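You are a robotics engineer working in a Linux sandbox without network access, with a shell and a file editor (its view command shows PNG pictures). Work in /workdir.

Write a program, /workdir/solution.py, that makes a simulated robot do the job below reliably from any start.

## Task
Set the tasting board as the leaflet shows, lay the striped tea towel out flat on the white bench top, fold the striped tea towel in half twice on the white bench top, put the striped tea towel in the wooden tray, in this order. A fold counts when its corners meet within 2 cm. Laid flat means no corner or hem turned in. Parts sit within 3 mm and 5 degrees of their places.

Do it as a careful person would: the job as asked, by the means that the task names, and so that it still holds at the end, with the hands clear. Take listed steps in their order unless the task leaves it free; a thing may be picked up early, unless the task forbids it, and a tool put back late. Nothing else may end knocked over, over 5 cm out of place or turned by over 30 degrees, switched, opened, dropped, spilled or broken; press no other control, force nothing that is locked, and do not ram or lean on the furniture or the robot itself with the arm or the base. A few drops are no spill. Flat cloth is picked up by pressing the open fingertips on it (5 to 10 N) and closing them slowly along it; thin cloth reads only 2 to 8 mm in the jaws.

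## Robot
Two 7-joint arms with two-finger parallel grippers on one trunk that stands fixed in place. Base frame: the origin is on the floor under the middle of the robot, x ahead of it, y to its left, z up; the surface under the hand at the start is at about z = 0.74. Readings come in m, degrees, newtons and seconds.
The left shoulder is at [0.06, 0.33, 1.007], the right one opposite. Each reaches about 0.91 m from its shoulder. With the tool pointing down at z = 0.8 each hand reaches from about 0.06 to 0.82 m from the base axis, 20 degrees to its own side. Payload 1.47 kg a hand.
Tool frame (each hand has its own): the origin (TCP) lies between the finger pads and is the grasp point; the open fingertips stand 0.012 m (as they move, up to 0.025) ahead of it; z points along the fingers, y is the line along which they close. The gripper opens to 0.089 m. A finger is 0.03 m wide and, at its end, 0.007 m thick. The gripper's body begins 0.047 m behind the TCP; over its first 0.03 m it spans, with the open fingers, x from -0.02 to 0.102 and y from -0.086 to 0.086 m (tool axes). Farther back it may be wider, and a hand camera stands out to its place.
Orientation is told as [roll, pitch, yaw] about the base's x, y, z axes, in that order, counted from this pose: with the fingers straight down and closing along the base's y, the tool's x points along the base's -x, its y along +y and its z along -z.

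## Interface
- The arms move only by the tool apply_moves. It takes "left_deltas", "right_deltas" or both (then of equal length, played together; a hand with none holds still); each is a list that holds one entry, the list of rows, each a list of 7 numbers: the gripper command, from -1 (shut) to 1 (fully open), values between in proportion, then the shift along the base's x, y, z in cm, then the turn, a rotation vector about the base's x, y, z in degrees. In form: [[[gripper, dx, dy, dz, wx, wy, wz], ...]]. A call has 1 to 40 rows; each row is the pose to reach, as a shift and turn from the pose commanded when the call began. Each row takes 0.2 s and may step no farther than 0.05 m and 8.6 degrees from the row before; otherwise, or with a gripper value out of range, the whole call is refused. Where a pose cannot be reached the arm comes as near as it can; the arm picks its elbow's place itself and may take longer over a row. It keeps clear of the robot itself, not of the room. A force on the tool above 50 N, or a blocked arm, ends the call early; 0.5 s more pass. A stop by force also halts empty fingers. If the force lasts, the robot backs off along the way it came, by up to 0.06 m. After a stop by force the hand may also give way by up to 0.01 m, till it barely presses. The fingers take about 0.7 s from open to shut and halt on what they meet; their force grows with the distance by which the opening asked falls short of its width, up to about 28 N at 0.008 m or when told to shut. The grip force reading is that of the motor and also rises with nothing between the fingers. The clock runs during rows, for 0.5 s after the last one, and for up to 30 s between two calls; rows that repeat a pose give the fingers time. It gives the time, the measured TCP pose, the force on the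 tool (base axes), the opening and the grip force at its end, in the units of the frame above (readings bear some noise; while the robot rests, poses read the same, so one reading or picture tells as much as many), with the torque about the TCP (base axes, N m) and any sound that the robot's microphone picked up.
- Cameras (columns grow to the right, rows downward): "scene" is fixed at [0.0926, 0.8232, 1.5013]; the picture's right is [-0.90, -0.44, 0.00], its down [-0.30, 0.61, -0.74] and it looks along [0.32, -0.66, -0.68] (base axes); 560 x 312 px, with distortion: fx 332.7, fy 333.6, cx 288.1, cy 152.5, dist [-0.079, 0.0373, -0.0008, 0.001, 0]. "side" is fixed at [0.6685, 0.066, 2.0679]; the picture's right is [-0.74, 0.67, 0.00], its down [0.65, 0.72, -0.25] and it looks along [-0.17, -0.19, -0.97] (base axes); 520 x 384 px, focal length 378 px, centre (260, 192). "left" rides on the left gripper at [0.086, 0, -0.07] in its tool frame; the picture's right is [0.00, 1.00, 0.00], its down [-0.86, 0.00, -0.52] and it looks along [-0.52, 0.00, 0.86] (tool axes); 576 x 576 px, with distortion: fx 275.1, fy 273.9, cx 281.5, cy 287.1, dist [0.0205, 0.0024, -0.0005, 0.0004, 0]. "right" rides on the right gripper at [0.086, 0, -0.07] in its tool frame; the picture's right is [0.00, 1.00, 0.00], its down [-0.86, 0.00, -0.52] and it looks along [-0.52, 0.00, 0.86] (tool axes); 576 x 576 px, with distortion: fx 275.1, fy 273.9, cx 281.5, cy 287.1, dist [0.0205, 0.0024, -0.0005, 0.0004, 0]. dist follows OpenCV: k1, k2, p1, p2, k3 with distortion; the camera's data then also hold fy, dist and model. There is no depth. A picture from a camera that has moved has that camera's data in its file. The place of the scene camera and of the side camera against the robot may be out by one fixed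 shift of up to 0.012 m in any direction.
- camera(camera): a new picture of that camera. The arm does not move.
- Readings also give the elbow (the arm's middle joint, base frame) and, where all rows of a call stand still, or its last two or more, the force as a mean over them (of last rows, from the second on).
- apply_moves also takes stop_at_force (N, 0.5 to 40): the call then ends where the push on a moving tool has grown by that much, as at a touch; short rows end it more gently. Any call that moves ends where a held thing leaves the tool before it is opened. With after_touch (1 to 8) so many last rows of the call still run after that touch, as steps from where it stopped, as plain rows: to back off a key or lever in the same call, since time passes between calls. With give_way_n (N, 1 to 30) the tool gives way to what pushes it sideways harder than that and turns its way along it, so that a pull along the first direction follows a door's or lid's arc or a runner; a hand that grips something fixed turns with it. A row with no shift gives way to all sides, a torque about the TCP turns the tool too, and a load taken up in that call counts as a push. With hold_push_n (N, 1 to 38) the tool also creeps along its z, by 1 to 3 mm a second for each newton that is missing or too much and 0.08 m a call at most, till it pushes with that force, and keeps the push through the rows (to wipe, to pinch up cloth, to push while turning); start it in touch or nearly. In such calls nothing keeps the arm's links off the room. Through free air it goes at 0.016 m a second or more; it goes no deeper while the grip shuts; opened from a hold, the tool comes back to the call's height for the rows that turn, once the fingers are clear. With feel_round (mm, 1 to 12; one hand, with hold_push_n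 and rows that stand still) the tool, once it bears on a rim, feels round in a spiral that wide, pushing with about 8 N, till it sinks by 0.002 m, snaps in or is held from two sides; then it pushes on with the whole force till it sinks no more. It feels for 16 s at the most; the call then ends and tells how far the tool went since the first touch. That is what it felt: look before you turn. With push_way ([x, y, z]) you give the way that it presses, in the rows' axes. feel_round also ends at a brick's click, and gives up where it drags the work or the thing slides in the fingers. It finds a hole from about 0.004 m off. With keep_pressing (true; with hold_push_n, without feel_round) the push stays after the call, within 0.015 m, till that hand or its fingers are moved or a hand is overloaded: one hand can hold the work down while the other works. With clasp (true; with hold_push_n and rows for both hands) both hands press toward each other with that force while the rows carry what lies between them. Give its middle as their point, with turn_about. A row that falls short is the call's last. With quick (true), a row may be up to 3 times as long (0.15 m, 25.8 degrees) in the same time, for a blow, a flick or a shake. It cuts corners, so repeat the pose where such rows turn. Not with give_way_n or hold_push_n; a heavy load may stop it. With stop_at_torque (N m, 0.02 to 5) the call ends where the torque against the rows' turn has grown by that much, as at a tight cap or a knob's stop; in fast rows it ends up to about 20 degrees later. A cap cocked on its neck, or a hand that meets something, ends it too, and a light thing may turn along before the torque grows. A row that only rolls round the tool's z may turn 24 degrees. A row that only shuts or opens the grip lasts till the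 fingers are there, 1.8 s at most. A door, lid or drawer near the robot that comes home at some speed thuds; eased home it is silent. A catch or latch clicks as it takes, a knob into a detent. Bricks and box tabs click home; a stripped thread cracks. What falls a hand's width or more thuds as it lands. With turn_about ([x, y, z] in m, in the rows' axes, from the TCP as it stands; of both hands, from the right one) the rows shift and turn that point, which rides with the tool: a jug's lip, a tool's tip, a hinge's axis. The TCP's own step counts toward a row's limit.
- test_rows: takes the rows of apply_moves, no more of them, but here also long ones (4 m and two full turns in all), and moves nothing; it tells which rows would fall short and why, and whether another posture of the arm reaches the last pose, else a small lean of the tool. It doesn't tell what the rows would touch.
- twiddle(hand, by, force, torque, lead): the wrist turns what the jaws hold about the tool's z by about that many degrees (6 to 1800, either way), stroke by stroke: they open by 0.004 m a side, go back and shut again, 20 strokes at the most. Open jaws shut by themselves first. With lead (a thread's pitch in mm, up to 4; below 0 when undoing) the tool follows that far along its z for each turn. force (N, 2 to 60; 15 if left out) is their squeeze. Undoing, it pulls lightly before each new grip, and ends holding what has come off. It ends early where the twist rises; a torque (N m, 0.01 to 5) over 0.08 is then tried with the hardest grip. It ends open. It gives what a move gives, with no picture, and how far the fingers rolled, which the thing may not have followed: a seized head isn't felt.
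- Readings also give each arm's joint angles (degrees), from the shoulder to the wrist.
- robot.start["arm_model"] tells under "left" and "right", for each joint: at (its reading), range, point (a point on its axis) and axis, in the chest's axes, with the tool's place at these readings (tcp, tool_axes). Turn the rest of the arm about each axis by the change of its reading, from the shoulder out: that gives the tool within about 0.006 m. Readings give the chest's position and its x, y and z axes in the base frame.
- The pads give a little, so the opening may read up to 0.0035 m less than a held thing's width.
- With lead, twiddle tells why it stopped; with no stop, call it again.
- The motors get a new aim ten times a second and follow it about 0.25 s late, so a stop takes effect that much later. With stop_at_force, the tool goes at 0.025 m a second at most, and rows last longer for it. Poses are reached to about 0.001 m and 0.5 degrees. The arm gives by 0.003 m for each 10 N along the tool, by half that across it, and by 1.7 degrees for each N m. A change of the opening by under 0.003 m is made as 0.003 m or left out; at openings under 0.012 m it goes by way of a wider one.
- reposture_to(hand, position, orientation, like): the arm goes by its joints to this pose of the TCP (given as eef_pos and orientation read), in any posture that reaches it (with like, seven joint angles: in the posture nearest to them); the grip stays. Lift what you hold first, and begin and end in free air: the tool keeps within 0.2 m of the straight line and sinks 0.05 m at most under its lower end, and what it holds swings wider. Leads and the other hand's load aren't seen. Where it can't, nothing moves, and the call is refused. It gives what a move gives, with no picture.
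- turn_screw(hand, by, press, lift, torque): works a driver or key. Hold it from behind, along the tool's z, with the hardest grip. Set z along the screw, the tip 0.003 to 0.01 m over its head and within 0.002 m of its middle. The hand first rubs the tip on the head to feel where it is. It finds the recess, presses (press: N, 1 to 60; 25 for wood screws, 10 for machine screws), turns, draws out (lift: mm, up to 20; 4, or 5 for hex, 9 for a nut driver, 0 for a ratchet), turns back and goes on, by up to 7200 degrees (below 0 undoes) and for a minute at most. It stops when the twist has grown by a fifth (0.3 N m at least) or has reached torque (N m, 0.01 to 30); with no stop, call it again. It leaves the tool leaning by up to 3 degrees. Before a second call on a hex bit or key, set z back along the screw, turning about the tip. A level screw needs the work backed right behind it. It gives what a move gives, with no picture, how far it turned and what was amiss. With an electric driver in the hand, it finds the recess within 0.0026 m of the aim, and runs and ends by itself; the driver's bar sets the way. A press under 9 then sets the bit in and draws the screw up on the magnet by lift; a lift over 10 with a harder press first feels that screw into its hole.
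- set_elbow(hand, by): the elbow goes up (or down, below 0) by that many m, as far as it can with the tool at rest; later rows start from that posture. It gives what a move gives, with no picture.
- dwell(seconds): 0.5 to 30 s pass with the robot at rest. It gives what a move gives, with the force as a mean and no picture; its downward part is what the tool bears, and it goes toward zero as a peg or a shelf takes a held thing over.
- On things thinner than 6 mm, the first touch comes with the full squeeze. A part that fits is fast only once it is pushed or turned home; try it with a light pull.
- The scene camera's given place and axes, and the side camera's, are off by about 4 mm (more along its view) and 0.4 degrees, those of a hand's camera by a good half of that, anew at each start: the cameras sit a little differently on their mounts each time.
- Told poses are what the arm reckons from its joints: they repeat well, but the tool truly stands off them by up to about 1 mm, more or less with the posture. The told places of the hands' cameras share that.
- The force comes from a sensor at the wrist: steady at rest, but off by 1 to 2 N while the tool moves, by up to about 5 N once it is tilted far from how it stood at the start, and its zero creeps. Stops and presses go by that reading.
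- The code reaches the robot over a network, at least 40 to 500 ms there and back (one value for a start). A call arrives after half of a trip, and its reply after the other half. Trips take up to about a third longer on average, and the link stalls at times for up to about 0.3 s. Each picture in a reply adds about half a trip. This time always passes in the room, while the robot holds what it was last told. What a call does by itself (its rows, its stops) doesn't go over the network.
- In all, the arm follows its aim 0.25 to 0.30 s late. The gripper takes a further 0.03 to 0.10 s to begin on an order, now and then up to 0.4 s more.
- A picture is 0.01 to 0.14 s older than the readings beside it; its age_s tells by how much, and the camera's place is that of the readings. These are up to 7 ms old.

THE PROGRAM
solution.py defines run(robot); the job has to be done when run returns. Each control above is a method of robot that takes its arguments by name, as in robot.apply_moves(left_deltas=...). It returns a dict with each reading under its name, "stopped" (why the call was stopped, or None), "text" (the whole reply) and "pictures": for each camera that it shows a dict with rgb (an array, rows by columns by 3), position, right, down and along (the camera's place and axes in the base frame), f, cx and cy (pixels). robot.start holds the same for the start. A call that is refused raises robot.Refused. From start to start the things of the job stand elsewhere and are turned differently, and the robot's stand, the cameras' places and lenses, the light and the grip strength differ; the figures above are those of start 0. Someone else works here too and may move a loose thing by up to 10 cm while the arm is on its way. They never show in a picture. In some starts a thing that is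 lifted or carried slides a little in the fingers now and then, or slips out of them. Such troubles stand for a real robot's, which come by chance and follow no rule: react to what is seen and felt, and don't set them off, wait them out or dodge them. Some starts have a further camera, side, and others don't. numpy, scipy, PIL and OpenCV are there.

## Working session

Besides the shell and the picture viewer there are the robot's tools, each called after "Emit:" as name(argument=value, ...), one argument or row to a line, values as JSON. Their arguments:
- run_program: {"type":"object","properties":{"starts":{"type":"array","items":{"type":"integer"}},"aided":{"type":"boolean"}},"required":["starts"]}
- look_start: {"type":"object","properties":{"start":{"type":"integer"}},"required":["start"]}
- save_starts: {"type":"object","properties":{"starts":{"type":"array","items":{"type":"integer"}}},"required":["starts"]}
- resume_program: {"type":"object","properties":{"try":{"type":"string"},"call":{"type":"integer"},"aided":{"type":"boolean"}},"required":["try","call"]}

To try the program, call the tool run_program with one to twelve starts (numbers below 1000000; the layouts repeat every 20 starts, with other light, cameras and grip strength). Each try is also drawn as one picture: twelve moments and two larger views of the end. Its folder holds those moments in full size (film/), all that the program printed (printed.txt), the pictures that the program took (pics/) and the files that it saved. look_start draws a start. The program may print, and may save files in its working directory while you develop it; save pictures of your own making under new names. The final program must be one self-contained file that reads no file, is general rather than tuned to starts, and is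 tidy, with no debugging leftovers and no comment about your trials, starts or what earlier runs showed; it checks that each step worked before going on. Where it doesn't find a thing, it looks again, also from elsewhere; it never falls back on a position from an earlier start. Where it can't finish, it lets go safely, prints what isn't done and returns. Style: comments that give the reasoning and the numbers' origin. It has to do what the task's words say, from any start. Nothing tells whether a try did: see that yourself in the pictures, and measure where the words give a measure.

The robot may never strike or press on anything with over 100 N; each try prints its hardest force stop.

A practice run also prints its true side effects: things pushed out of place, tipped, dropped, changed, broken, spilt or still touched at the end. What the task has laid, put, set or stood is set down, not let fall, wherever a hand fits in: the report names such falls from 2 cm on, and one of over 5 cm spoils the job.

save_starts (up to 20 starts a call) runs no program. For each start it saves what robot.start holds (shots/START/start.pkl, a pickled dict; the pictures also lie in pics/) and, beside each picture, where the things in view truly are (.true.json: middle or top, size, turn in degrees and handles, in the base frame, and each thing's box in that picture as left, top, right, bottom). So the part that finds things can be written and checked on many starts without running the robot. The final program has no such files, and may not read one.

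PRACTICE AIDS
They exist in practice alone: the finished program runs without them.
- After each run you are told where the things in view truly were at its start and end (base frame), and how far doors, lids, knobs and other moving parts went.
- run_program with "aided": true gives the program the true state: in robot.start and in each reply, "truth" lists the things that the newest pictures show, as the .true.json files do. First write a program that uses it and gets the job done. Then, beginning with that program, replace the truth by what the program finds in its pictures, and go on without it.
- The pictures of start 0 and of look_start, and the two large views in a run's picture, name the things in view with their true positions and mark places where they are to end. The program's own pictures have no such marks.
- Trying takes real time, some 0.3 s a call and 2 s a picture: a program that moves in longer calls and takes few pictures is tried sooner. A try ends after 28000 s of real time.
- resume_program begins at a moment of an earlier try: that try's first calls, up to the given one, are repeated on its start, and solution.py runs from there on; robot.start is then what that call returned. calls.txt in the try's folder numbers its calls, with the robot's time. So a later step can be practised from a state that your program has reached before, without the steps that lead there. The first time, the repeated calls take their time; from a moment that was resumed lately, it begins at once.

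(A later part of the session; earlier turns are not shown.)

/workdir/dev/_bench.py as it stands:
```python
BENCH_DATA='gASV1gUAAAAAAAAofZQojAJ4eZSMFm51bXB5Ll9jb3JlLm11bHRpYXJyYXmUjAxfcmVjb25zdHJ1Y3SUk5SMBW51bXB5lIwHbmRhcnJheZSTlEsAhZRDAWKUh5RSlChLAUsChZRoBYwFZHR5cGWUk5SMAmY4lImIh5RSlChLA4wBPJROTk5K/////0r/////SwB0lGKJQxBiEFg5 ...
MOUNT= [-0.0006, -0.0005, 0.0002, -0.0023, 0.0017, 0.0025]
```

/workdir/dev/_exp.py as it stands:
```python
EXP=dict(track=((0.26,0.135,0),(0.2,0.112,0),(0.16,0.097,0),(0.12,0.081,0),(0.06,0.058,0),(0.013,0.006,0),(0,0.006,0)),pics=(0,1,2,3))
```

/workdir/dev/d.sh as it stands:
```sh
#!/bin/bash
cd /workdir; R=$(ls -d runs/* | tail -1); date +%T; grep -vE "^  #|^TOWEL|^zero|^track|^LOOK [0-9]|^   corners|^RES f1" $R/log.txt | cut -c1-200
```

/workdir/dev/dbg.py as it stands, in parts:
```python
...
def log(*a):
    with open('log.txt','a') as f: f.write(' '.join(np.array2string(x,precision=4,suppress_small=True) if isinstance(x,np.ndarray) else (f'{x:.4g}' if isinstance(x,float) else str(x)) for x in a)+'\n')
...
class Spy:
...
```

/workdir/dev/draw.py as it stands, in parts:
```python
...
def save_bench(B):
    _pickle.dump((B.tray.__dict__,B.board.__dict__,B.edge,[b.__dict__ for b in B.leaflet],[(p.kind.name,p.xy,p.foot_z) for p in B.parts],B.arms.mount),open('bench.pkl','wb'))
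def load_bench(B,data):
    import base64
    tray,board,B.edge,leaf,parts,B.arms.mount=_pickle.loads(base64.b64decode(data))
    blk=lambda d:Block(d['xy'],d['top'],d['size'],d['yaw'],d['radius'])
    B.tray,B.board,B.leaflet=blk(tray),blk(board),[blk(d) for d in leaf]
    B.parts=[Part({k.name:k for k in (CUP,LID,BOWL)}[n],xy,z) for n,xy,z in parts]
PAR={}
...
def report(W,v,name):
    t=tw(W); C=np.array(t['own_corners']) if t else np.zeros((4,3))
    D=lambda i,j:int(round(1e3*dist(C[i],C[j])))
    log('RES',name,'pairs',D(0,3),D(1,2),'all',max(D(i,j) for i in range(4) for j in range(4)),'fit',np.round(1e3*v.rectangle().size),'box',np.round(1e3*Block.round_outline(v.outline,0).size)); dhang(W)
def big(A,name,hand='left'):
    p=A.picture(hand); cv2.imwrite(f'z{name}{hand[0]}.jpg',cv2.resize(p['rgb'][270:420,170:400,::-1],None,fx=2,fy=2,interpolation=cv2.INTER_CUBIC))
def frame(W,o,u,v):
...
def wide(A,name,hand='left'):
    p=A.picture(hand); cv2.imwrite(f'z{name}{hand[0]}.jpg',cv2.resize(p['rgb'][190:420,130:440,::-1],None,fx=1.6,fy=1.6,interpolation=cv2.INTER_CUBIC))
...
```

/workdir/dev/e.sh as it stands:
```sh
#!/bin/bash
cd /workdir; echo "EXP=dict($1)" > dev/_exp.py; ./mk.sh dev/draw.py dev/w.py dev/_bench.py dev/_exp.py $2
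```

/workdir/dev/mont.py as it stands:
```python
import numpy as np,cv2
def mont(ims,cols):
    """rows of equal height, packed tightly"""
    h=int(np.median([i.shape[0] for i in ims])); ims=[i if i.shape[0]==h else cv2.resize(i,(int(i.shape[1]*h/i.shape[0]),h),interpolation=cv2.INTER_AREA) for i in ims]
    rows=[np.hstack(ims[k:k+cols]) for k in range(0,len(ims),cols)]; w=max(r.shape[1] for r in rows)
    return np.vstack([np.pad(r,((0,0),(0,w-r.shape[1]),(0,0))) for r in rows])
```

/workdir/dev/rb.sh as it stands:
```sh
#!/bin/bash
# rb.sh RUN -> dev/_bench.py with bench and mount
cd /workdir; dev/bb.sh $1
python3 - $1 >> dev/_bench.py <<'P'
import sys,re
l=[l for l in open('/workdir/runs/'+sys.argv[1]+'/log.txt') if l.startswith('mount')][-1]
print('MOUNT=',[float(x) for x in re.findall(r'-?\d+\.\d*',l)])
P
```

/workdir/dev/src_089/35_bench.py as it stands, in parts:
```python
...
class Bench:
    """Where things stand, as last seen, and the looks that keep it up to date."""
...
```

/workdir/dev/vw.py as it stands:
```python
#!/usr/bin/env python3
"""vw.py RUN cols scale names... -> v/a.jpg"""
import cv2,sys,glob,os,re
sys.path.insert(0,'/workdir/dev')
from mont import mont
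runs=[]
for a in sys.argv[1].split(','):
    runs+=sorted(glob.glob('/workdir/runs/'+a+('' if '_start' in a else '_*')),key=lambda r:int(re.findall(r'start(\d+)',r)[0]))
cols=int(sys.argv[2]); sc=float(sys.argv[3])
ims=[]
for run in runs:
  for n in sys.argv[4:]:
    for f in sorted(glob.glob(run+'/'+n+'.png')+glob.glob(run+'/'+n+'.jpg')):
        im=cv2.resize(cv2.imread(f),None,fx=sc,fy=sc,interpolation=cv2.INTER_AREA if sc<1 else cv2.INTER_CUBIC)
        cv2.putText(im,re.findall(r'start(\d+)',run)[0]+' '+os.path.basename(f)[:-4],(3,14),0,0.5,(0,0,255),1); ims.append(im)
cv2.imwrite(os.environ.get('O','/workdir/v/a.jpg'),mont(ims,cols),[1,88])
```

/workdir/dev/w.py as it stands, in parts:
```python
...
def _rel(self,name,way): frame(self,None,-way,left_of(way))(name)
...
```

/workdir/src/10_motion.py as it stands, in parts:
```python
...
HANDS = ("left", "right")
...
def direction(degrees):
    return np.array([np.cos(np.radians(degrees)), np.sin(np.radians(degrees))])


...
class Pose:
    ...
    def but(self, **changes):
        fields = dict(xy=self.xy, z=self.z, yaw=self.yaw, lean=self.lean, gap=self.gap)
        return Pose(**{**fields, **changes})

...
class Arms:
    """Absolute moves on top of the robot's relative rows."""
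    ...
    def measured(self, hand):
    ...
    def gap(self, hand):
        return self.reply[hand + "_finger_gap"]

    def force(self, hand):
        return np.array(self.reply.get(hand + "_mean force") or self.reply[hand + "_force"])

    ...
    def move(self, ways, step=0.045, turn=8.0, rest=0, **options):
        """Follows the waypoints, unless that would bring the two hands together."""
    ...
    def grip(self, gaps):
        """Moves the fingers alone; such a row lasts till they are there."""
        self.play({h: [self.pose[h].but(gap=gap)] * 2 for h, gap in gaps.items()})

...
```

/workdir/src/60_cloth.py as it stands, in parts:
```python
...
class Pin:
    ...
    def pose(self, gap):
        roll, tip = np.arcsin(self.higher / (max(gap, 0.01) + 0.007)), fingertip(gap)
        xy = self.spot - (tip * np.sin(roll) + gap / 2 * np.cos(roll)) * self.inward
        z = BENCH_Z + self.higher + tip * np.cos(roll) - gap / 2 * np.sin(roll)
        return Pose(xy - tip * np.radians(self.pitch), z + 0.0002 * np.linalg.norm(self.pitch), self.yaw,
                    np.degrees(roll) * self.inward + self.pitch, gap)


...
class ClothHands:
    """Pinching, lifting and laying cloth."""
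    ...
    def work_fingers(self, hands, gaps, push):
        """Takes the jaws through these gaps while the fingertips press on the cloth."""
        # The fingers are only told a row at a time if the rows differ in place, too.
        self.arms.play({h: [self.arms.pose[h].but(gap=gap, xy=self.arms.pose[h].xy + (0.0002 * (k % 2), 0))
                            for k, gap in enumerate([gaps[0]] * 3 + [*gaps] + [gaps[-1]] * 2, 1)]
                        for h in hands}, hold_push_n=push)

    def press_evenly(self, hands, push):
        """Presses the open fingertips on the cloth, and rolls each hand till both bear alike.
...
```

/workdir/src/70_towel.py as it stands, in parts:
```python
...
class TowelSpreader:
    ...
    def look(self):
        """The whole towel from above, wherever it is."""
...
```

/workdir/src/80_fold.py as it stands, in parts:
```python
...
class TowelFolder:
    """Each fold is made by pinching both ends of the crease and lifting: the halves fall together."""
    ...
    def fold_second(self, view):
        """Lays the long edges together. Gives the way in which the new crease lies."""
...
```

```bash
cd /workdir; for r in runs/095_start* runs/086_start*; do n=$(grep -n "^LOOK off" $r/log.txt | sed -n 2p | cut -d: -f1); [ -n "$n" ] && { echo -n "$(basename $r) "; sed -n "$((n-1))p" $r/log.txt | sed 's/.* r n/r n/' | cut -c1-110; }; done; for s in 6 7 0 5 4 17 14 9 10 3; do echo "== $s"; grep -E "^LOOK (two|shut|up|off|intray)|^RES" runs/095_start$s/log.txt | cut -c1-120; done
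```

```text
095_start0 r n7 [0.3753, -0.2303, 0.8427] [-39.8, -0.1, 60.0] F[0.5, -0.3, -0.2] g0.0196/0.0 J[153, 47, -98, 171, 29, 14,
095_start10 r n7 [0.3741, -0.1839, 0.8432] [-39.9, 0.2, 59.9] F[-1.0, -0.4, -0.7] g0.0197/0.0 J[152, 50, -93, 164, 31, 21,
095_start14 r n7 [0.379, -0.1817, 0.8428] [-39.7, -0.4, 60.2] F[1.0, 0.9, -0.1] g0.0199/0.0 J[-28, -48, 85, 164, 27, 19, 1
095_start17 r n7 [0.3754, -0.1313, 0.8423] [-39.7, -0.1, 60.3] F[-0.1, 0.7, -0.4] g0.0201/0.1 J[149, 52, -89, 156, 30, 26,
095_start3 r n7 [0.3869, -0.2341, 0.785] [-39.7, 0.0, 59.7] F[-0.1, -0.4, 0.3] g0.0197/0.1 J[-49, -52, 113, 161, 78, 8, 1
095_start4 r n7 [0.3634, -0.2716, 0.8419] [-39.9, 0.5, 59.9] F[-0.5, 0.0, 0.1] g0.02/0.1 J[157, 46, -103, 177, 32, 11, 13
095_start5 r n7 [0.424, -0.1338, 0.8423] [-39.9, -0.1, 60.0] F[-0.3, -0.1, -0.2] g0.0196/0.0 J[136, 47, -85, 151, 22, 20,
095_start6 r n7 [0.4306, -0.1841, 0.8422] [-39.6, -0.3, 60.3] F[-0.9, -0.7, 1.2] g0.0196/0.0 J[134, 43, -88, 158, 23, 12,
095_start7 r n7 [0.3752, -0.2316, 0.8419] [-40.4, 0.0, 59.9] F[0.3, 0.4, -0.6] g0.0199/0.0 J[153, 47, -97, 171, 30, 13, 1
095_start9 r n7 [0.43, -0.1793, 0.8419] [-39.8, 0.2, 59.9] F[-0.4, 0.2, 0.1] g0.0196/0.1 J[134, 44, -88, 157, 23, 14, 148
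086_start0 r n7 [0.375, -0.23, 0.8425] [-39.9, -0.1, 59.8] F[0.7, -0.6, -0.2] g0.0196/0.1 J[153, 47, -98, 171, 30, 14, 14
086_start1 r n7 [0.3762, -0.2314, 0.8428] [-39.9, 0.2, 59.9] F[-0.5, 0.0, 2.2] g0.0199/0.1 J[153, 47, -98, 171, 29, 14, 1
086_start12 r n7 [0.3751, -0.2268, 0.8426] [-40.1, 0.1, 60.0] F[-0.3, -0.3, -0.1] g0.0196/0.0 J[154, 45, -100, 171, 22, 13
086_start13 r n7 [0.4255, -0.087, 0.8424] [-39.6, 0.0, 59.7] F[-0.5, -0.6, 0.3] g0.0204/0.1 J[134, 52, -81, 143, 27, 27, 1
086_start14 r n7 [0.3804, -0.1809, 0.8425] [-40.2, 0.1, 60.1] F[0.7, 1.0, 0.0] g0.0196/0.1 J[151, 47, -94, 164, 22, 18, 15
086_start15 r n7 [0.3787, -0.1341, 0.8419] [-39.9, 0.4, 59.7] F[0.1, 0.7, -0.6] g0.0196/0.2 J[148, 50, -89, 156, 25, 25, 1
086_start16 r n7 [0.4285, -0.176, 0.8426] [-39.9, 0.1, 59.9] F[0.0, 0.0, 0.1] g0.02/0.1 J[135, 43, -89, 157, 18, 14, 152] 
086_start17 r n7 [0.3757, -0.1312, 0.8421] [-40.0, -0.1, 60.1] F[-0.5, 0.5, 0.1] g0.0205/0.0 J[-30, -52, 91, 156, 29, 26, 
086_start18 r n7 [0.3745, -0.1329, 0.8426] [-39.9, 0.0, 59.9] F[1.3, -0.2, 0.2] g0.02/0.1 J[150, 50, -90, 156, 26, 25, 156
086_start19 r n7 [0.3805, -0.2352, 0.8439] [-39.6, -0.1, 60.1] F[1.1, 0.0, -0.5] g0.0203/0.1 J[152, 45, -100, 171, 26, 12,
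086_start2 r n7 [0.375, -0.1321, 0.8427] [-39.9, 0.3, 60.1] F[-0.2, -0.3, 0.0] g0.0201/0.1 J[150, 51, -89, 156, 26, 26, 1
086_start4 r n7 [0.3636, -0.2709, 0.8422] [-40.1, 0.1, 60.3] F[-0.3, 0.2, 0.1] g0.0203/0.1 J[-58, -9, 113, 160, 108, -33,
== 6
LOOK up (-122,78,34) (105,-103,32) (127,-68,39) (-109,93,38)
LOOK off (-1,149,1) (-1,-146,1) (1,-149,15) (1,146,1)
RES after the first fold pairs 4 14 all 298 fit [195. 290.] box [199. 296.]
LOOK two 0.0059 0.0059
LOOK shut (133,1,1) (-130,1,1) (-131,-1,15) (129,-1,1)
LOOK up (4,-2,31) (3,0,31) (-23,0,43) (16,3,35)
LOOK off (5,0,2) (2,1,1) (-6,-5,1) (-1,4,5)
RES after the second fold pairs 8 10 all 12 fit [145. 196.] box [153. 201.]
RES beside the tray pairs 9 10 all 13 fit [144. 196.] box [147. 201.]
LOOK shut (5,0,2) (2,1,1) (-6,-6,1) (-1,4,5)
LOOK intray (8,-1,8) (6,0,6) (-4,-6,6) (-10,6,12)
RES in the tray pairs 19 11 all 19 fit [149. 190.] box [154. 195.]
== 7
LOOK up (110,-101,32) (-91,115,36) (-110,97,37) (91,-111,35)
LOOK off (2,-150,2) (2,147,8) (-2,148,1) (-3,-146,1)
RES after the first fold pairs 6 8 all 298 fit [194. 291.] box [197. 296.]
LOOK two 0.0061 0.0032
LOOK shut (-135,2,2) (132,-6,9) (133,-3,1) (-130,7,1)
LOOK up (-11,-4,33) (14,-2,33) (-2,-1,28) (-1,7,30)
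LOOK off (-5,-2,1) (0,-4,13) (5,0,1) (0,6,1)
RES after the second fold pairs 10 14 all 16 fit [138. 193.] box [141. 199.]
RES beside the tray pairs 9 12 all 15 fit [139. 196.] box [141. 200.]
LOOK shut (-6,-3,1) (1,-4,12) (5,-1,2) (0,7,1)
LOOK intray (-3,-2,6) (-1,-2,17) (2,0,8) (1,5,7)
RES in the tray pairs 8 10 all 12 fit [136. 193.] box [139. 197.]
== 0
LOOK up (125,-76,38) (-115,85,34) (-122,78,37) (112,-87,35)
LOOK off (2,-147,1) (4,145,7) (-4,149,7) (-2,-147,1)
RES after the first fold pairs 3 9 all 297 fit [195. 292.] box [199. 298.]
LOOK two 0.0066 0.0059
LOOK shut (-131,-4,1) (129,-1,7) (134,6,6) (-131,-1,1)
LOOK up (-12,-2,38) (7,-4,38) (8,4,34) (-3,2,31)
LOOK off (-8,-3,3) (-2,-2,12) (6,3,12) (4,3,5)
RES after the second fold pairs 13 10 all 18 fit [141. 197.] box [143. 200.]
RES beside the tray pairs 13 11 all 18 fit [141. 197.] box [142. 203.]
LOOK shut (-8,-4,3) (-1,-2,11) (6,4,11) (4,3,5)
LOOK intray (-5,-3,9) (-2,-1,17) (4,2,17) (2,2,11)
RES in the tray pairs 9 7 all 13 fit [137. 196.] box [140. 199.]
== 5
LOOK up (127,-81,33) (-126,69,31) (-126,76,33) (125,-64,36)
LOOK off (-3,-153,1) (1,146,1) (1,146,5) (0,-139,10)
RES after the first fold pairs 16 4 all 299 fit [196. 293.] box [199. 299.]
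LOOK two 0.0056 0.0059
LOOK shut (-135,2,1) (126,2,2) (125,0,6) (-117,-4,11)
LOOK up (-7,4,29) (11,2,31) (13,-1,36) (-17,-4,54)
LOOK off (6,3,1) (8,5,3) (2,0,6) (-16,-8,1)
RES after the second fold pairs 25 8 all 28 fit [141. 199.] box [143. 208.]
RES beside the tray pairs 25 9 all 27 fit [140. 196.] box [143. 204.]
LOOK shut (7,3,1) (8,5,3) (1,1,6) (-15,-9,1)
LOOK intray (5,2,8) (5,3,11) (-1,0,14) (-8,-6,6)
RES in the tray pairs 15 7 all 17 fit [138. 196.] box [140. 200.]
== 4
LOOK up (129,-76,32) (-107,94,37) (-122,84,35) (100,-101,36)
LOOK off (3,-149,2) (2,144,13) (-1,151,1) (-4,-146,1)
RES after the first fold pairs 8 14 all 300 fit [194. 292.] box [199. 295.]
LOOK two 0.0052 0.0065
LOOK shut (-131,0,2) (126,-5,14) (134,-2,1) (-128,7,1)
LOOK up (-21,0,36) (18,-2,41) (5,-9,30) (-3,11,32)
LOOK off (-8,2,1) (-3,-9,14) (7,-7,1) (4,14,2)
RES after the second fold pairs 17 17 all 26 fit [156. 196.] box [159. 208.]
RES beside the tray pairs 17 17 all 26 fit [156. 202.] box [159. 210.]
LOOK shut (-7,1,1) (-3,-8,15) (7,-6,1) (4,14,3)
LOOK intray (-2,0,6) (-7,-6,20) (2,-5,8) (5,12,9)
RES in the tray pairs 14 15 all 24 fit [139. 196.] box [142. 205.]
== 17
LOOK up (-128,67,35) (128,-64,35) (129,-69,33) (-130,66,33)
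LOOK off (2,144,3) (1,-143,6) (-4,-148,1) (1,147,2)
RES after the first fold pairs 4 9 all 295 fit [193. 290.] box [197. 295.]
LOOK two 0.0059 0.004
LOOK shut (121,-4,3) (-120,1,6) (-125,6,1) (124,-3,2)
LOOK up (14,-8,54) (-21,5,47) (-8,9,33) (15,-6,50)
LOOK off (-8,-7,5) (-3,1,1) (13,9,3) (-1,-3,5)
RES after the second fold pairs 8 18 all 26 fit [151. 196.] box [155. 203.]
RES beside the tray pairs 8 17 all 27 fit [149. 198.] box [155. 205.]
LOOK shut (-16,-6,4) (1,1,1) (16,10,5) (-1,-3,7)
LOOK intray (-23,-9,8) (10,4,6) (17,8,14) (-5,-4,11)
RES in the tray pairs 19 12 all 44 fit [150. 199.] box [163. 206.]
== 14
LOOK up (129,-73,35) (-112,87,36) (-127,78,34) (110,-93,33)
LOOK off (4,-149,2) (1,143,13) (-3,151,1) (-1,-145,1)
RES after the first fold pairs 6 15 all 300 fit [195. 295.] box [200. 298.]
LOOK two 0.0045 0.0039
LOOK shut (-123,-5,2) (115,1,13) (131,4,1) (-123,1,1)
LOOK up (-18,-8,53) (15,2,41) (4,7,19) (-1,-1,47)
LOOK off (-15,-7,1) (-2,-1,15) (23,7,1) (-6,2,1)
RES after the second fold pairs 12 30 all 40 fit [149. 195.] box [155. 201.]
RES beside the tray pairs 12 29 all 40 fit [148. 193.] box [152. 198.]
LOOK shut (-13,-10,1) (-2,-1,14) (22,10,1) (-7,0,1)
LOOK intray (-13,-10,1) (-2,-1,14) (22,10,1) (-7,0,1)
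RES after the second fold pairs 12 29 all 40 fit [145. 194.] box [151. 199.]
RES beside the tray pairs 12 29 all 40 fit [146. 195.] box [151. 199.]
LOOK shut (-14,-8,1) (-1,0,14) (22,9,1) (-6,1,1)
LOOK intray (-14,-8,1) (-2,0,15) (22,9,1) (-7,1,1)
RES after the second fold pairs 11 29 all 40 fit [146. 194.] box [150. 199.]
RES beside the tray pairs 12 29 all 40 fit [146. 194.] box [151. 199.]
LOOK shut (-14,-8,1) (-1,0,15) (22,9,1) (-6,1,1)
LOOK intray (-14,-8,1) (-1,0,15) (22,9,1) (-6,1,1)
== 9
LOOK up (-121,82,40) (124,-69,34) (121,-86,32) (-124,73,33)
LOOK off (-1,147,12) (3,-144,5) (-3,-151,1) (1,147,1)
RES after the first fold pairs 11 10 all 299 fit [193. 291.] box [197. 294.]
LOOK two 0.004 0.004
LOOK shut (124,-2,12) (-118,0,7) (-132,6,1) (126,-4,1)
LOOK up (21,-8,57) (-19,3,44) (-12,13,18) (9,-8,51)
LOOK off (-13,-9,13) (-4,3,1) (23,13,1) (-6,-7,1)
RES after the second fold pairs 14 28 all 43 fit [159. 196.] box [169. 205.]
RES beside the tray pairs 13 29 all 42 fit [158. 198.] box [168. 206.]
LOOK shut (-14,-9,11) (-3,2,1) (23,14,1) (-7,-7,1)
LOOK intray (-26,-12,17) (28,9,6) (16,13,8) (-18,-9,6)
RES in the tray pairs 14 13 all 59 fit [148. 200.] box [153. 210.]
== 10
LOOK up (131,-76,35) (-120,76,35) (-134,69,34) (123,-69,33)
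LOOK off (3,-152,1) (1,142,1) (-4,153,1) (0,-143,1)
RES after the first fold pairs 10 12 all 305 fit [195. 296.] box [198. 302.]
LOOK two 0.0115 0.0036
LOOK shut (-132,7,1) (123,-8,1) (136,-3,1) (-126,5,1)
LOOK up (-7,-23,33) (8,-39,50) (44,27,1) (-45,36,1)
LOOK off (-3,-33,11) (-18,-55,1) (33,32,32) (-13,56,1)
RES after the second fold pairs 90 106 all 111 fit [161. 221.] box [181. 243.]
RES beside the tray pairs 90 101 all 111 fit [160. 219.] box [180. 241.]
LOOK shut (4,-35,10) (-8,-58,1) (33,37,31) (-28,55,1)
LOOK intray (4,-35,10) (-8,-58,1) (33,37,31) (-28,55,1)
RES after the second fold pairs 96 109 all 116 fit [161. 220.] box [181. 242.]
== 3
LOOK up (-136,69,33) (115,-82,32) (134,-60,35) (-114,73,40)
LOOK off (-2,156,4) (3,-142,1) (4,-149,8) (-5,135,20)
RES after the first fold pairs 27 10 all 305 fit [194. 293.] box [197. 299.]
LOOK two 0.0081 0.0096
LOOK shut (138,0,3) (-125,-2,1) (-130,-3,9) (117,5,20)
LOOK up (2,-10,29) (-1,10,31) (-22,0,37) (21,1,54)
LOOK off (11,-7,3) (10,11,3) (-8,-2,1) (-14,-2,25)
```

```bash
cd /workdir; for r in runs/086_start* runs/087* runs/088* runs/090*; do echo "== $(basename $r) $(grep -E -A4 '^LOOK two|^LOOK s[01] \(' $r/log.txt | grep -E '^LOOK (two|shut|up|s[01] \()' | head -3 | sed 's/LOOK //' | tr '\n' ' ') $(grep -m1 -E '^RES (after the second|f2)' $r/log.txt | sed 's/.*pairs/pairs/')"; done; for s in 6 7 0 5 4 17 14 9 10; do echo "== $s"; grep -B3 "^LOOK two" runs/095_start$s/log.txt | sed 's/J\[[^]]*\]//g' | cut -c1-250 | head -2; done
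```

```text
== 086_start0 s1 (-127,4,2) (131,0,4) (138,-5,1) (-126,2,1)  pairs 99 74 all 99 fit [146. 208.] box [187. 217.]
== 086_start1 s1 (138,-2,1) (-128,-4,1) (-126,3,1) (137,4,2)  pairs 9 20 all 23 fit [145. 198.] box [150. 206.]
== 086_start12 s1 (141,-3,1) (-122,-3,1) (-123,2,5) (137,2,1)  pairs 13 9 all 13 fit [146. 196.] box [152. 200.]
== 086_start13 s1 (140,1,3) (-124,2,2) (-127,2,3) (134,5,9)  pairs 11 9 all 14 fit [150. 195.] box [153. 199.]
== 086_start14 s1 (-130,5,2) (130,2,3) (137,0,1) (-127,0,1)  pairs 6 11 all 23 fit [166. 196.] box [167. 213.]
== 086_start15 s1 (-129,-4,2) (135,-3,1) (134,-1,2) (-129,2,1)  pairs 4 5 all 16 fit [141. 198.] box [144. 209.]
== 086_start16 s1 (-129,5,2) (135,1,5) (138,-2,1) (-128,2,1)  pairs 14 9 all 23 fit [142. 194.] box [146. 205.]
== 086_start17 s1 (-131,6,1) (133,5,2) (139,4,1) (-112,-12,1)  pairs 18 26 all 43 fit [150. 198.] box [159. 206.]
== 086_start18 s1 (-129,0,1) (101,-29,1) (134,2,1) (-125,7,8)  pairs 37 17 all 39 fit [140. 194.] box [142. 201.]
== 086_start19 s1 (-130,1,2) (133,2,3) (133,-6,1) (-131,-2,1)  pairs 8 10 all 12 fit [141. 199.] box [145. 202.]
== 086_start2 s1 (-133,2,1) (134,2,1) (136,4,3) (-128,1,3)  pairs 109 98 all 109 fit [171. 214.] box [201. 227.]
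== 086_start4 s1 (-132,7,2) (130,6,6) (135,3,1) (-130,1,1)  pairs 86 64 all 86 fit [161. 205.] box [182. 215.]
== 087_start2 s0 (-139,1,1) (141,2,1) (143,5,3) (-134,1,3) s1 (-131,2,1) (136,2,1) (139,5,3) (-126,2,3)  pairs 18 15 all 21 fit [144. 198.] box [148. 202.]
== 088_start2 s0 (-141,2,1) (141,2,1) (143,4,3) (-135,1,3) s1 (-135,0,1) (130,2,1) (133,5,3) (-130,-2,3)  pairs 18 10 all 19 fit [142. 198.] box [145. 200.]
== 090_start18 two 0.0079 0.0072 shut (-131,8,1) (124,-3,1) (128,-4,3) (-121,0,8)  pairs 78 19 all 82 fit [142. 188.] box [158. 199.]
== 6
  #262 629.2s/1523 apply {'hold_push_n': 15} l n9 [0.6002, -0.1088, 0.768] [-0.2, 0.0, -119.5] F[1.2, -0.3, 14.2] g0.0288/2.7  r n9 [0.5267, -0.2396, 0.7668] [0.5, -0.5, 60.0] F[0.2, -0.1, 15.1] g0.0288/1.4  
  #263 637.0s/1560 apply {'hold_push_n': 3} l n11 [0.5969, -0.106, 0.7689] [-1.3, -0.1, -119.5] F[0.5, 0.5, 3.2] g0.0059/2.8  r n11 [0.5225, -0.2395, 0.7669] [1.3, 0.0, 60.0] F[-0.4, 1.0, 3.0] g0.0059/3.9  
== 7
  #231 580.2s/1180 apply {'hold_push_n': 15} l n9 [0.5236, -0.1571, 0.7693] [-0.3, -0.1, -119.5] F[-0.1, 1.1, 15.7] g0.0273/2.3  r n9 [0.4468, -0.2836, 0.765] [0.4, -0.6, 60.6] F[1.2, 0.3, 13.8] g0.0283/2.6  
  #232 588.9s/1217 apply {'hold_push_n': 3} l n11 [0.521, -0.1545, 0.77] [-1.3, -0.1, -119.3] F[-0.5, 0.3, 3.0] g0.0061/5.3  r n11 [0.4427, -0.2842, 0.7655] [1.1, 0.0, 60.6] F[1.1, 1.3, 2.5] g0.0032/27.7  
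== 0
  #234 530.5s/1216 apply {'hold_push_n': 15} l n9 [0.5239, -0.1539, 0.7668] [-0.5, -0.2, -119.3] F[0.7, -0.7, 14.7] g0.0311/1.0  r n9 [0.4476, -0.2831, 0.7667] [0.6, -0.3, 60.6] F[0.3, -0.5, 14.7] g0.0301/2.1  
  #235 540.1s/1259 apply {'hold_push_n': 3} l n11 [0.5209, -0.1506, 0.7679] [-1.5, -0.1, -119.5] F[-0.3, 0.5, 3.9] g0.0066/2.8  r n11 [0.4438, -0.2833, 0.7672] [1.1, -0.1, 60.6] F[-0.3, -0.1, 3.0] g0.0059/4.8  
== 5
  #319 780.6s/2033 apply {'hold_push_n': 15} l n9 [0.5958, -0.0542, 0.7672] [-0.4, 0.3, -121.1] F[1.7, -0.4, 14.6] g0.0278/2.3  r n9 [0.5171, -0.183, 0.7667] [0.4, -0.3, 59.2] F[0.0, 0.3, 14.7] g0.0278/1.9  
  #320 788.5s/2071 apply {'hold_push_n': 3} l n11 [0.5921, -0.052, 0.7679] [-1.8, 0.2, -121.2] F[-0.3, 0.6, 3.4] g0.0056/4.8  r n11 [0.5137, -0.1841, 0.7669] [0.9, 0.3, 59.4] F[-0.7, 0.3, 3.1] g0.0059/4.6  
== 4
  #219 472.1s/961 apply {'hold_push_n': 15} l n9 [0.5071, -0.2134, 0.7673] [-0.7, 0.0, -119.0] F[1.2, -0.7, 14.8] g0.0295/3.1  r n9 [0.4306, -0.3424, 0.7661] [1.2, -0.5, 60.9] F[-0.6, 0.5, 15.6] g0.0308/2.9  
  #220 479.9s/997 apply {'hold_push_n': 3} l n11 [0.5044, -0.2109, 0.7685] [-1.8, -0.2, -119.1] F[-0.5, -0.5, 4.1] g0.0052/2.7  r n11 [0.4272, -0.3416, 0.767] [1.4, -0.5, 60.8] F[0.8, 0.6, 2.9] g0.0065/4.4  
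== 17
  #294 671.9s/1676 apply {'hold_push_n': 15} l n9 [0.5417, -0.0559, 0.7674] [-0.2, -0.1, -119.7] F[0.4, -0.4, 15.5] g0.0277/2.8  r n9 [0.4665, -0.1819, 0.7665] [0.8, -0.6, 60.1] F[-0.9, 0.6, 15.3] g0.0277/2.3  
  #295 679.7s/1716 apply {'hold_push_n': 3} l n11 [0.5373, -0.054, 0.7682] [-0.9, 0.0, -119.8] F[0.3, -1.6, 3.5] g0.0059/4.6  r n11 [0.4631, -0.1836, 0.7666] [1.3, 0.2, 60.2] F[-0.9, 1.6, 4.2] g0.004/28.5  
== 14
  #234 543.6s/994 apply {'hold_push_n': 15} l n9 [0.5465, -0.1016, 0.7679] [-0.3, 0.2, -119.1] F[1.3, -0.8, 14.6] g0.0277/2.8  r n9 [0.4726, -0.2306, 0.7666] [0.1, -0.5, 60.7] F[1.9, -0.9, 14.9] g0.0283/2.7  
  #235 551.6s/1033 apply {'hold_push_n': 3} l n11 [0.5435, -0.1009, 0.7738] [-0.9, 0.2, -119.4] F[0.5, -2.1, 2.9] g0.0045/27.2  r n11 [0.4686, -0.2309, 0.7672] [0.7, 0.3, 60.9] F[1.9, 1.7, 3.0] g0.0039/5.1  
== 9
  #322 694.9s/1739 apply {'hold_push_n': 15} l n9 [0.6017, -0.1061, 0.767] [-0.7, -0.1, -120.9] F[0.0, -0.8, 15.0] g0.0304/2.7  r n9 [0.5244, -0.2315, 0.7664] [0.2, -0.4, 59.3] F[1.8, -0.3, 13.6] g0.0292/2.1  
  #323 699.9s/1761 apply {'hold_push_n': 3} l n11 [0.5989, -0.1041, 0.7681] [-1.6, 0.0, -120.8] F[-0.2, -0.3, 3.6] g0.004/28.2  r n11 [0.5195, -0.2323, 0.7666] [1.0, -0.1, 59.4] F[-0.2, 0.3, 2.9] g0.004/28.2  
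== 10
  #360 892.6s/2227 apply {'hold_push_n': 15} l n9 [0.5273, -0.1106, 0.7686] [-0.1, 0.2, -121.5] F[-0.4, 1.1, 15.0] g0.0283/2.5  r n9 [0.4447, -0.2359, 0.7674] [1.0, -0.3, 58.3] F[-2.4, 0.7, 14.9] g0.0295/2.2  
  #361 896.4s/2243 apply {'hold_push_n': 3} l n11 [0.5235, -0.107, 0.7693] [-1.0, 0.0, -121.4] F[-0.1, -0.1, 3.0] g0.0115/26.9  r n11 [0.4423, -0.2377, 0.7677] [1.3, 0.0, 58.6] F[-1.1, 0.8, 3.1] g0.0036/27.6  
```

```bash
cd /workdir; ls runs/087_start2/*.jpg runs/088_start2/*.jpg; python3 dev/vw.py 087_start2,088_start2 4 0.9 'z3?l' 'z3?r'; grep -n "TOWEL call\|LOOK 1[0-9] call\|RES after the first" -B1 runs/095_start14/log.txt runs/095_start9/log.txt | cut -c1-160
```

```text
runs/087_start2/o01.jpg
runs/087_start2/o02.jpg
runs/087_start2/z30l.jpg
runs/087_start2/z30r.jpg
runs/087_start2/z31l.jpg
runs/087_start2/z31r.jpg
runs/087_start2/z32l.jpg
runs/087_start2/z32r.jpg
runs/087_start2/z33l.jpg
runs/088_start2/o01.jpg
runs/088_start2/o02.jpg
runs/088_start2/z30l.jpg
runs/088_start2/z30r.jpg
runs/088_start2/z31l.jpg
runs/088_start2/z31r.jpg
runs/088_start2/z32l.jpg
runs/088_start2/z32r.jpg
runs/088_start2/z33l.jpg
runs/095_start14/log.txt-83-  #83 camera left
runs/095_start14/log.txt:84:TOWEL call 83
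--
runs/095_start14/log.txt-268-LOOK 7 call 224 open 0.51 top 0.756 d[291 296 9 6 300 288] z[2 13 1 1] area 0.05719 
runs/095_start14/log.txt:269:RES after the first fold pairs 6 15 all 300 fit [195. 295.] box [200. 298.]
--
runs/095_start14/log.txt-349-  #279 camera right
runs/095_start14/log.txt:350:LOOK 10 call 279 open 0.28 top 0.76 d[15 30 25 12 40 5] z[1 14 1 1] area 0.02761 
--
runs/095_start14/log.txt-361-  #287 camera right
runs/095_start14/log.txt:362:LOOK 11 call 287 open 0.29 top 0.76 d[15 30 26 12 40 5] z[1 14 1 1] area 0.02774 
--
runs/095_start14/log.txt-384-  #303 camera right
runs/095_start14/log.txt:385:LOOK 12 call 303 open 0.28 top 0.76 d[14 30 26 11 40 5] z[1 15 1 1] area 0.02761 
--
runs/095_start14/log.txt-396-  #311 camera right
runs/095_start14/log.txt:397:LOOK 13 call 311 open 0.28 top 0.76 d[15 30 26 12 40 5] z[1 14 1 1] area 0.0278 
--
runs/095_start9/log.txt-134-  #134 camera left
runs/095_start9/log.txt:135:TOWEL call 134
--
runs/095_start9/log.txt-353-LOOK 7 call 312 open 0.52 top 0.753 d[291 298 9 2 298 291] z[12 5 1 1] area 0.05581 
runs/095_start9/log.txt:354:RES after the first fold pairs 11 10 all 299 fit [193. 291.] box [197. 294.]
```

View /workdir/v/a.jpg

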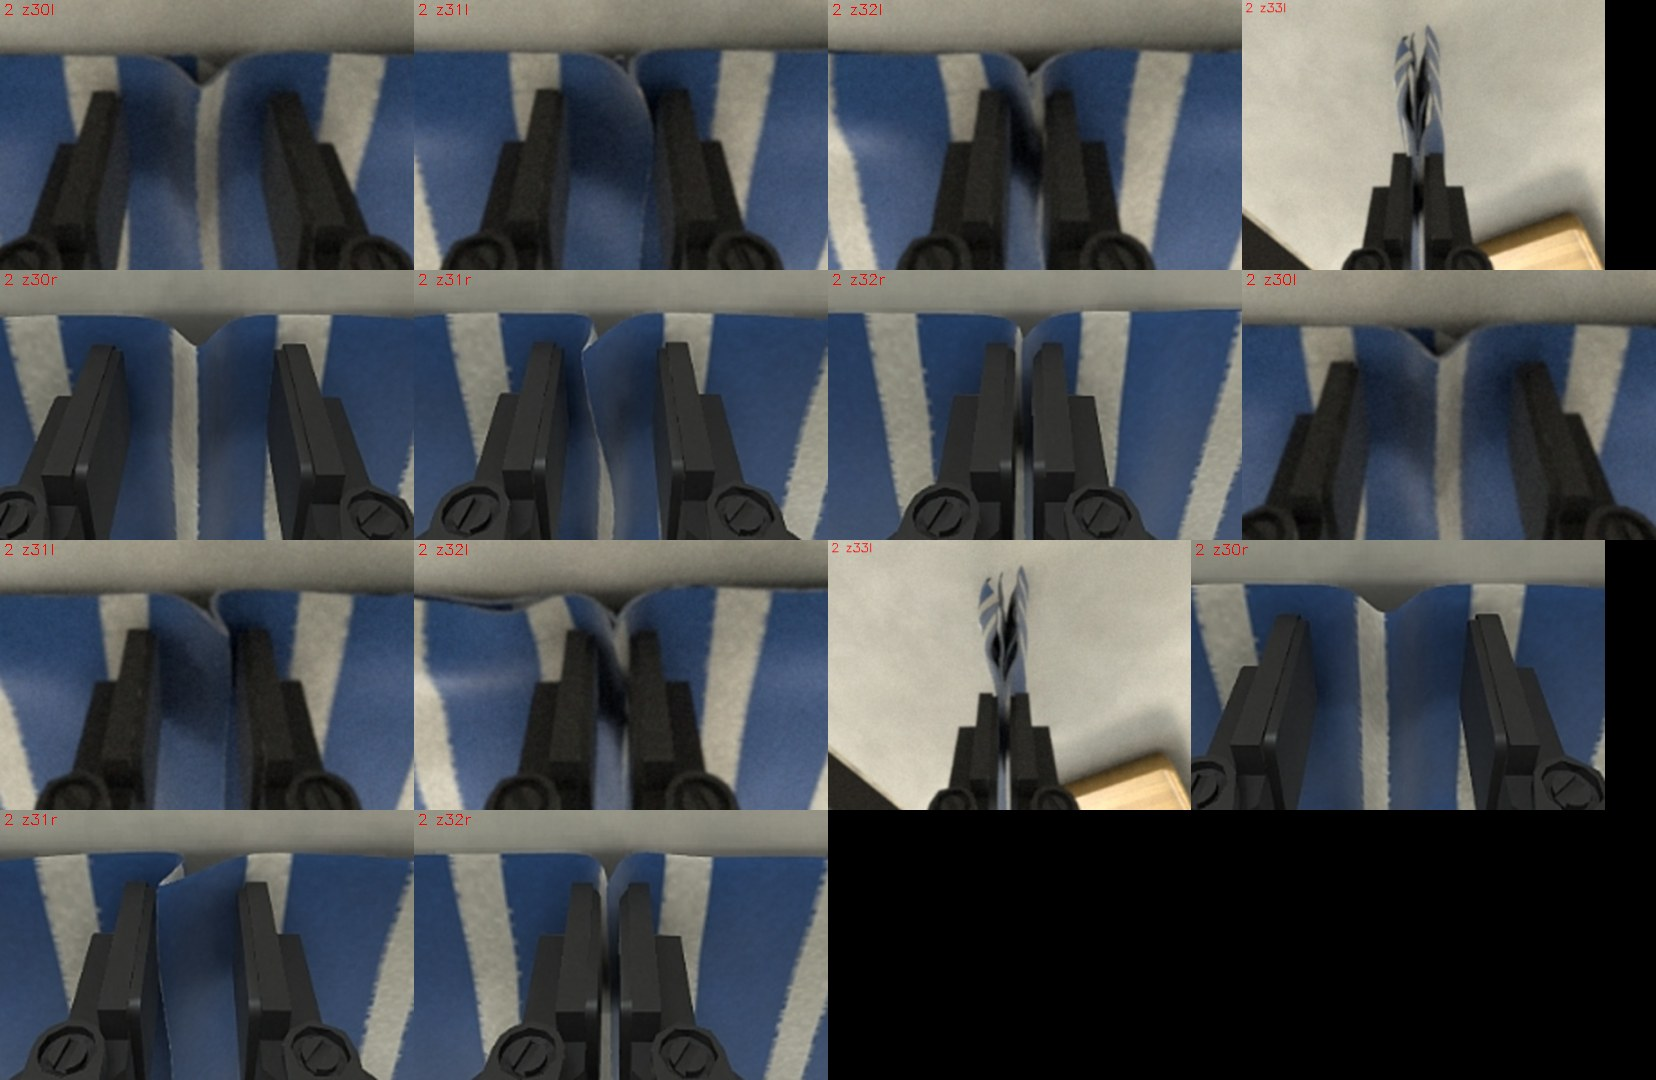

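```bash
cd /workdir; cat > dev/r27.py <<'E'
def two(H,poses):
    A=H.arms; rel=frame(H,np.mean([p.xy for p in poses.values()],0),direction(poses['right'].yaw+90),direction(poses['right'].yaw))
    def say(n):
        log('LOOK',n,*[f"{h[0]} g{A.gap(h)} F{A.force(h)[2]:.1f} z{A.measured(h).z}" for h in poses],'t',A.reply['clock']); 
        if PAR['pics']: big(A,f'3{n}')
        frame(H,None,direction(poses['right'].yaw+90),direction(poses['right'].yaw))(f's{n}')
    g=poses['left'].gap
    for i,st in enumerate(PAR['stages']):
        if st[0]=='even': H.press_evenly(poses,st[1]); continue
        if st[0]=='lift':
            A.move({h:A.pose[h].but(z=A.pose[h].z+st[1]) for h in poses},step=0.004,rest=1)
            if st[2]: A.grip(dict.fromkeys(poses,st[2])); g=st[2]
        elif st[0]=='grip': A.grip(dict.fromkeys(poses,st[1])); g=st[1]
        else: H.work_fingers(poses,[g,*st[1]],st[0]); g=st[1][-1]
        say(i)
    A.grip(dict.fromkeys(poses,0.0)); log('pinched',*[A.gap(h) for h in poses])
ClothHands.pinch_two_layers=two
_free=TowelFolder.free_track
def _ft(self,line,way,track,*a):
    _rel(self,'up',way); log('gaps',*[self.arms.gap(h) for h in HANDS]); wide(self.arms,'39')
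    if not PAR['lay']: raise RuntimeError('stop')
    return _free(self,line,way,track,*a)
TowelFolder.free_track=_ft
def run(robot):
    S=Spy(robot); A=Arms(S); B=Bench(A); load_bench(B,BENCH_DATA); save_bench(B); A.mount['right']=np.array(MOUNT)
    PAR.update(pics=1,lay=1); PAR.update(EXP)
    try:
        W=TowelSpreader(B); log('TOWEL call',S.n,EXP)
        F=TowelFolder(W); H=W.hands
        v=W.look(); report(W,v,'f1'); way=F.fold_second(v); v=W.look(); report(W,v,'f2')
    except Exception as e:
        import traceback; log(traceback.format_exc()[-200:])
E
dev/rb.sh 095_start14; dev/e.sh "stages=[('even',15),(15,[0.046,0.041,0.036]),('lift',0.009,0.03),(7,[0.023,0.016,0.0])]" dev/r27.py; grep -n "^ *22[2-5]\b" runs/095_start14/calls.txt | cut -c1-150; grep "#22[2-4] " runs/095_start14/log.txt | cut -c1-100
```

```text
222:222 518.1 s reposture_to
223:223 520.9 s apply_moves
224:224 521.2 s camera
225:225 525.5 s apply_moves
  #222 518.1s/938 repos {'hand': 'left', 'position': [0.3307, 0.5493, 1.0197], 'orientation': [0.1, 
  #223 520.9s/942 apply  r n10 [0.5573, -0.17, 1.1403] [0.2, 0.4, 180.0] F[0.32, -0.15, 0.43] g0.088
  #224 camera right
```

Emit:
resume_program(
  try="095_start14",
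  call=223,
  aided=true,
)

```text
start 14: the program ran to its end; ended at 604 s after 36 calls; force stops 0; side effects: none; picture: runs/096_start14/film.png
truly, at the start (base frame, m): tasting board middle [0.574, 0.12, 0.749], turned -62.0 degrees; brewing cup middle [0.542, 0.282, 0.768], turned 51.0 degrees; china lid middle [0.384, 0.382, 0.754], turned -15.0 degrees; tasting bowl middle [0.373, 0.283, 0.759], turned 93.0 degrees; tasting bowl middle [0.666, 0.305, 0.759], turned 22.0 degrees; tasting bowl middle [0.397, -0.005, 0.759], turned -37.0 degrees; striped tea towel middle [0.534, -0.127, 0.759], its own corners [[0.448, -0.13, 0.741], [0.516, -0.167, 0.741], [0.669, -0.044, 0.741], [0.539, -0.015, 0.742]], 23% lying open; white bench top top [0.646, -0.11, 0.74], turned -90.0 degrees; towel tray top [0.486, -0.47, 0.745], turned -90.0 degrees; wooden tray middle [0.486, -0.47, 0.752], turned -90.0 degrees
truly, at the end (base frame, m): tasting board middle [0.573, 0.12, 0.749], turned -62.0 degrees; brewing cup middle [0.587, 0.168, 0.779], turned 55.0 degrees; china lid middle [0.587, 0.167, 0.814], turned -19.0 degrees; tasting bowl middle [0.525, 0.135, 0.771], turned -3.0 degrees; tasting bowl middle [0.56, 0.071, 0.771], turned 20.0 degrees; tasting bowl middle [0.621, 0.104, 0.771], turned -6.0 degrees; striped tea towel middle [0.511, -0.162, 0.744], its own corners [[0.608, -0.099, 0.741], [0.61, -0.11, 0.755], [0.628, -0.134, 0.741], [0.61, -0.105, 0.742]], 28% lying open; white bench top top [0.646, -0.11, 0.74], turned -90.0 degrees; towel tray top [0.486, -0.47, 0.745], turned -90.0 degrees
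```

```bash
cd /workdir; dev/d.sh; python3 dev/vw.py $(ls runs | tail -1) 4 0.8 'z3?l' o02
```

```text
01:14:41
   wr l 0.3 -0.09
   wr r 0.2 0.103
   wr l 11.8 -0.37
   wr r 12.5 0.301
   wr l 14.3 -0.225
   wr r 14.9 0.223
   wr l 14.6 -0.167
   wr r 14.5 0.136
LOOK s1 (139,6,2) (-134,-2,14) (-142,-5,1) (136,1,1)
LOOK s2 (137,6,2) (-131,-1,14) (-139,-6,1) (133,1,1)
LOOK s3 (125,4,2) (-119,0,14) (-130,-3,1) (124,-1,1)
pinched 0.0067 0.0053
LOOK up (-26,-8,48) (18,6,39) (7,9,17) (0,-8,46)
gaps 0.0036 0.0048
LOOK off (-12,-8,1) (-4,0,15) (23,12,1) (-7,-4,2)
RES f2 pairs 6 33 all 40 fit [150. 197.] box [157. 204.]
```

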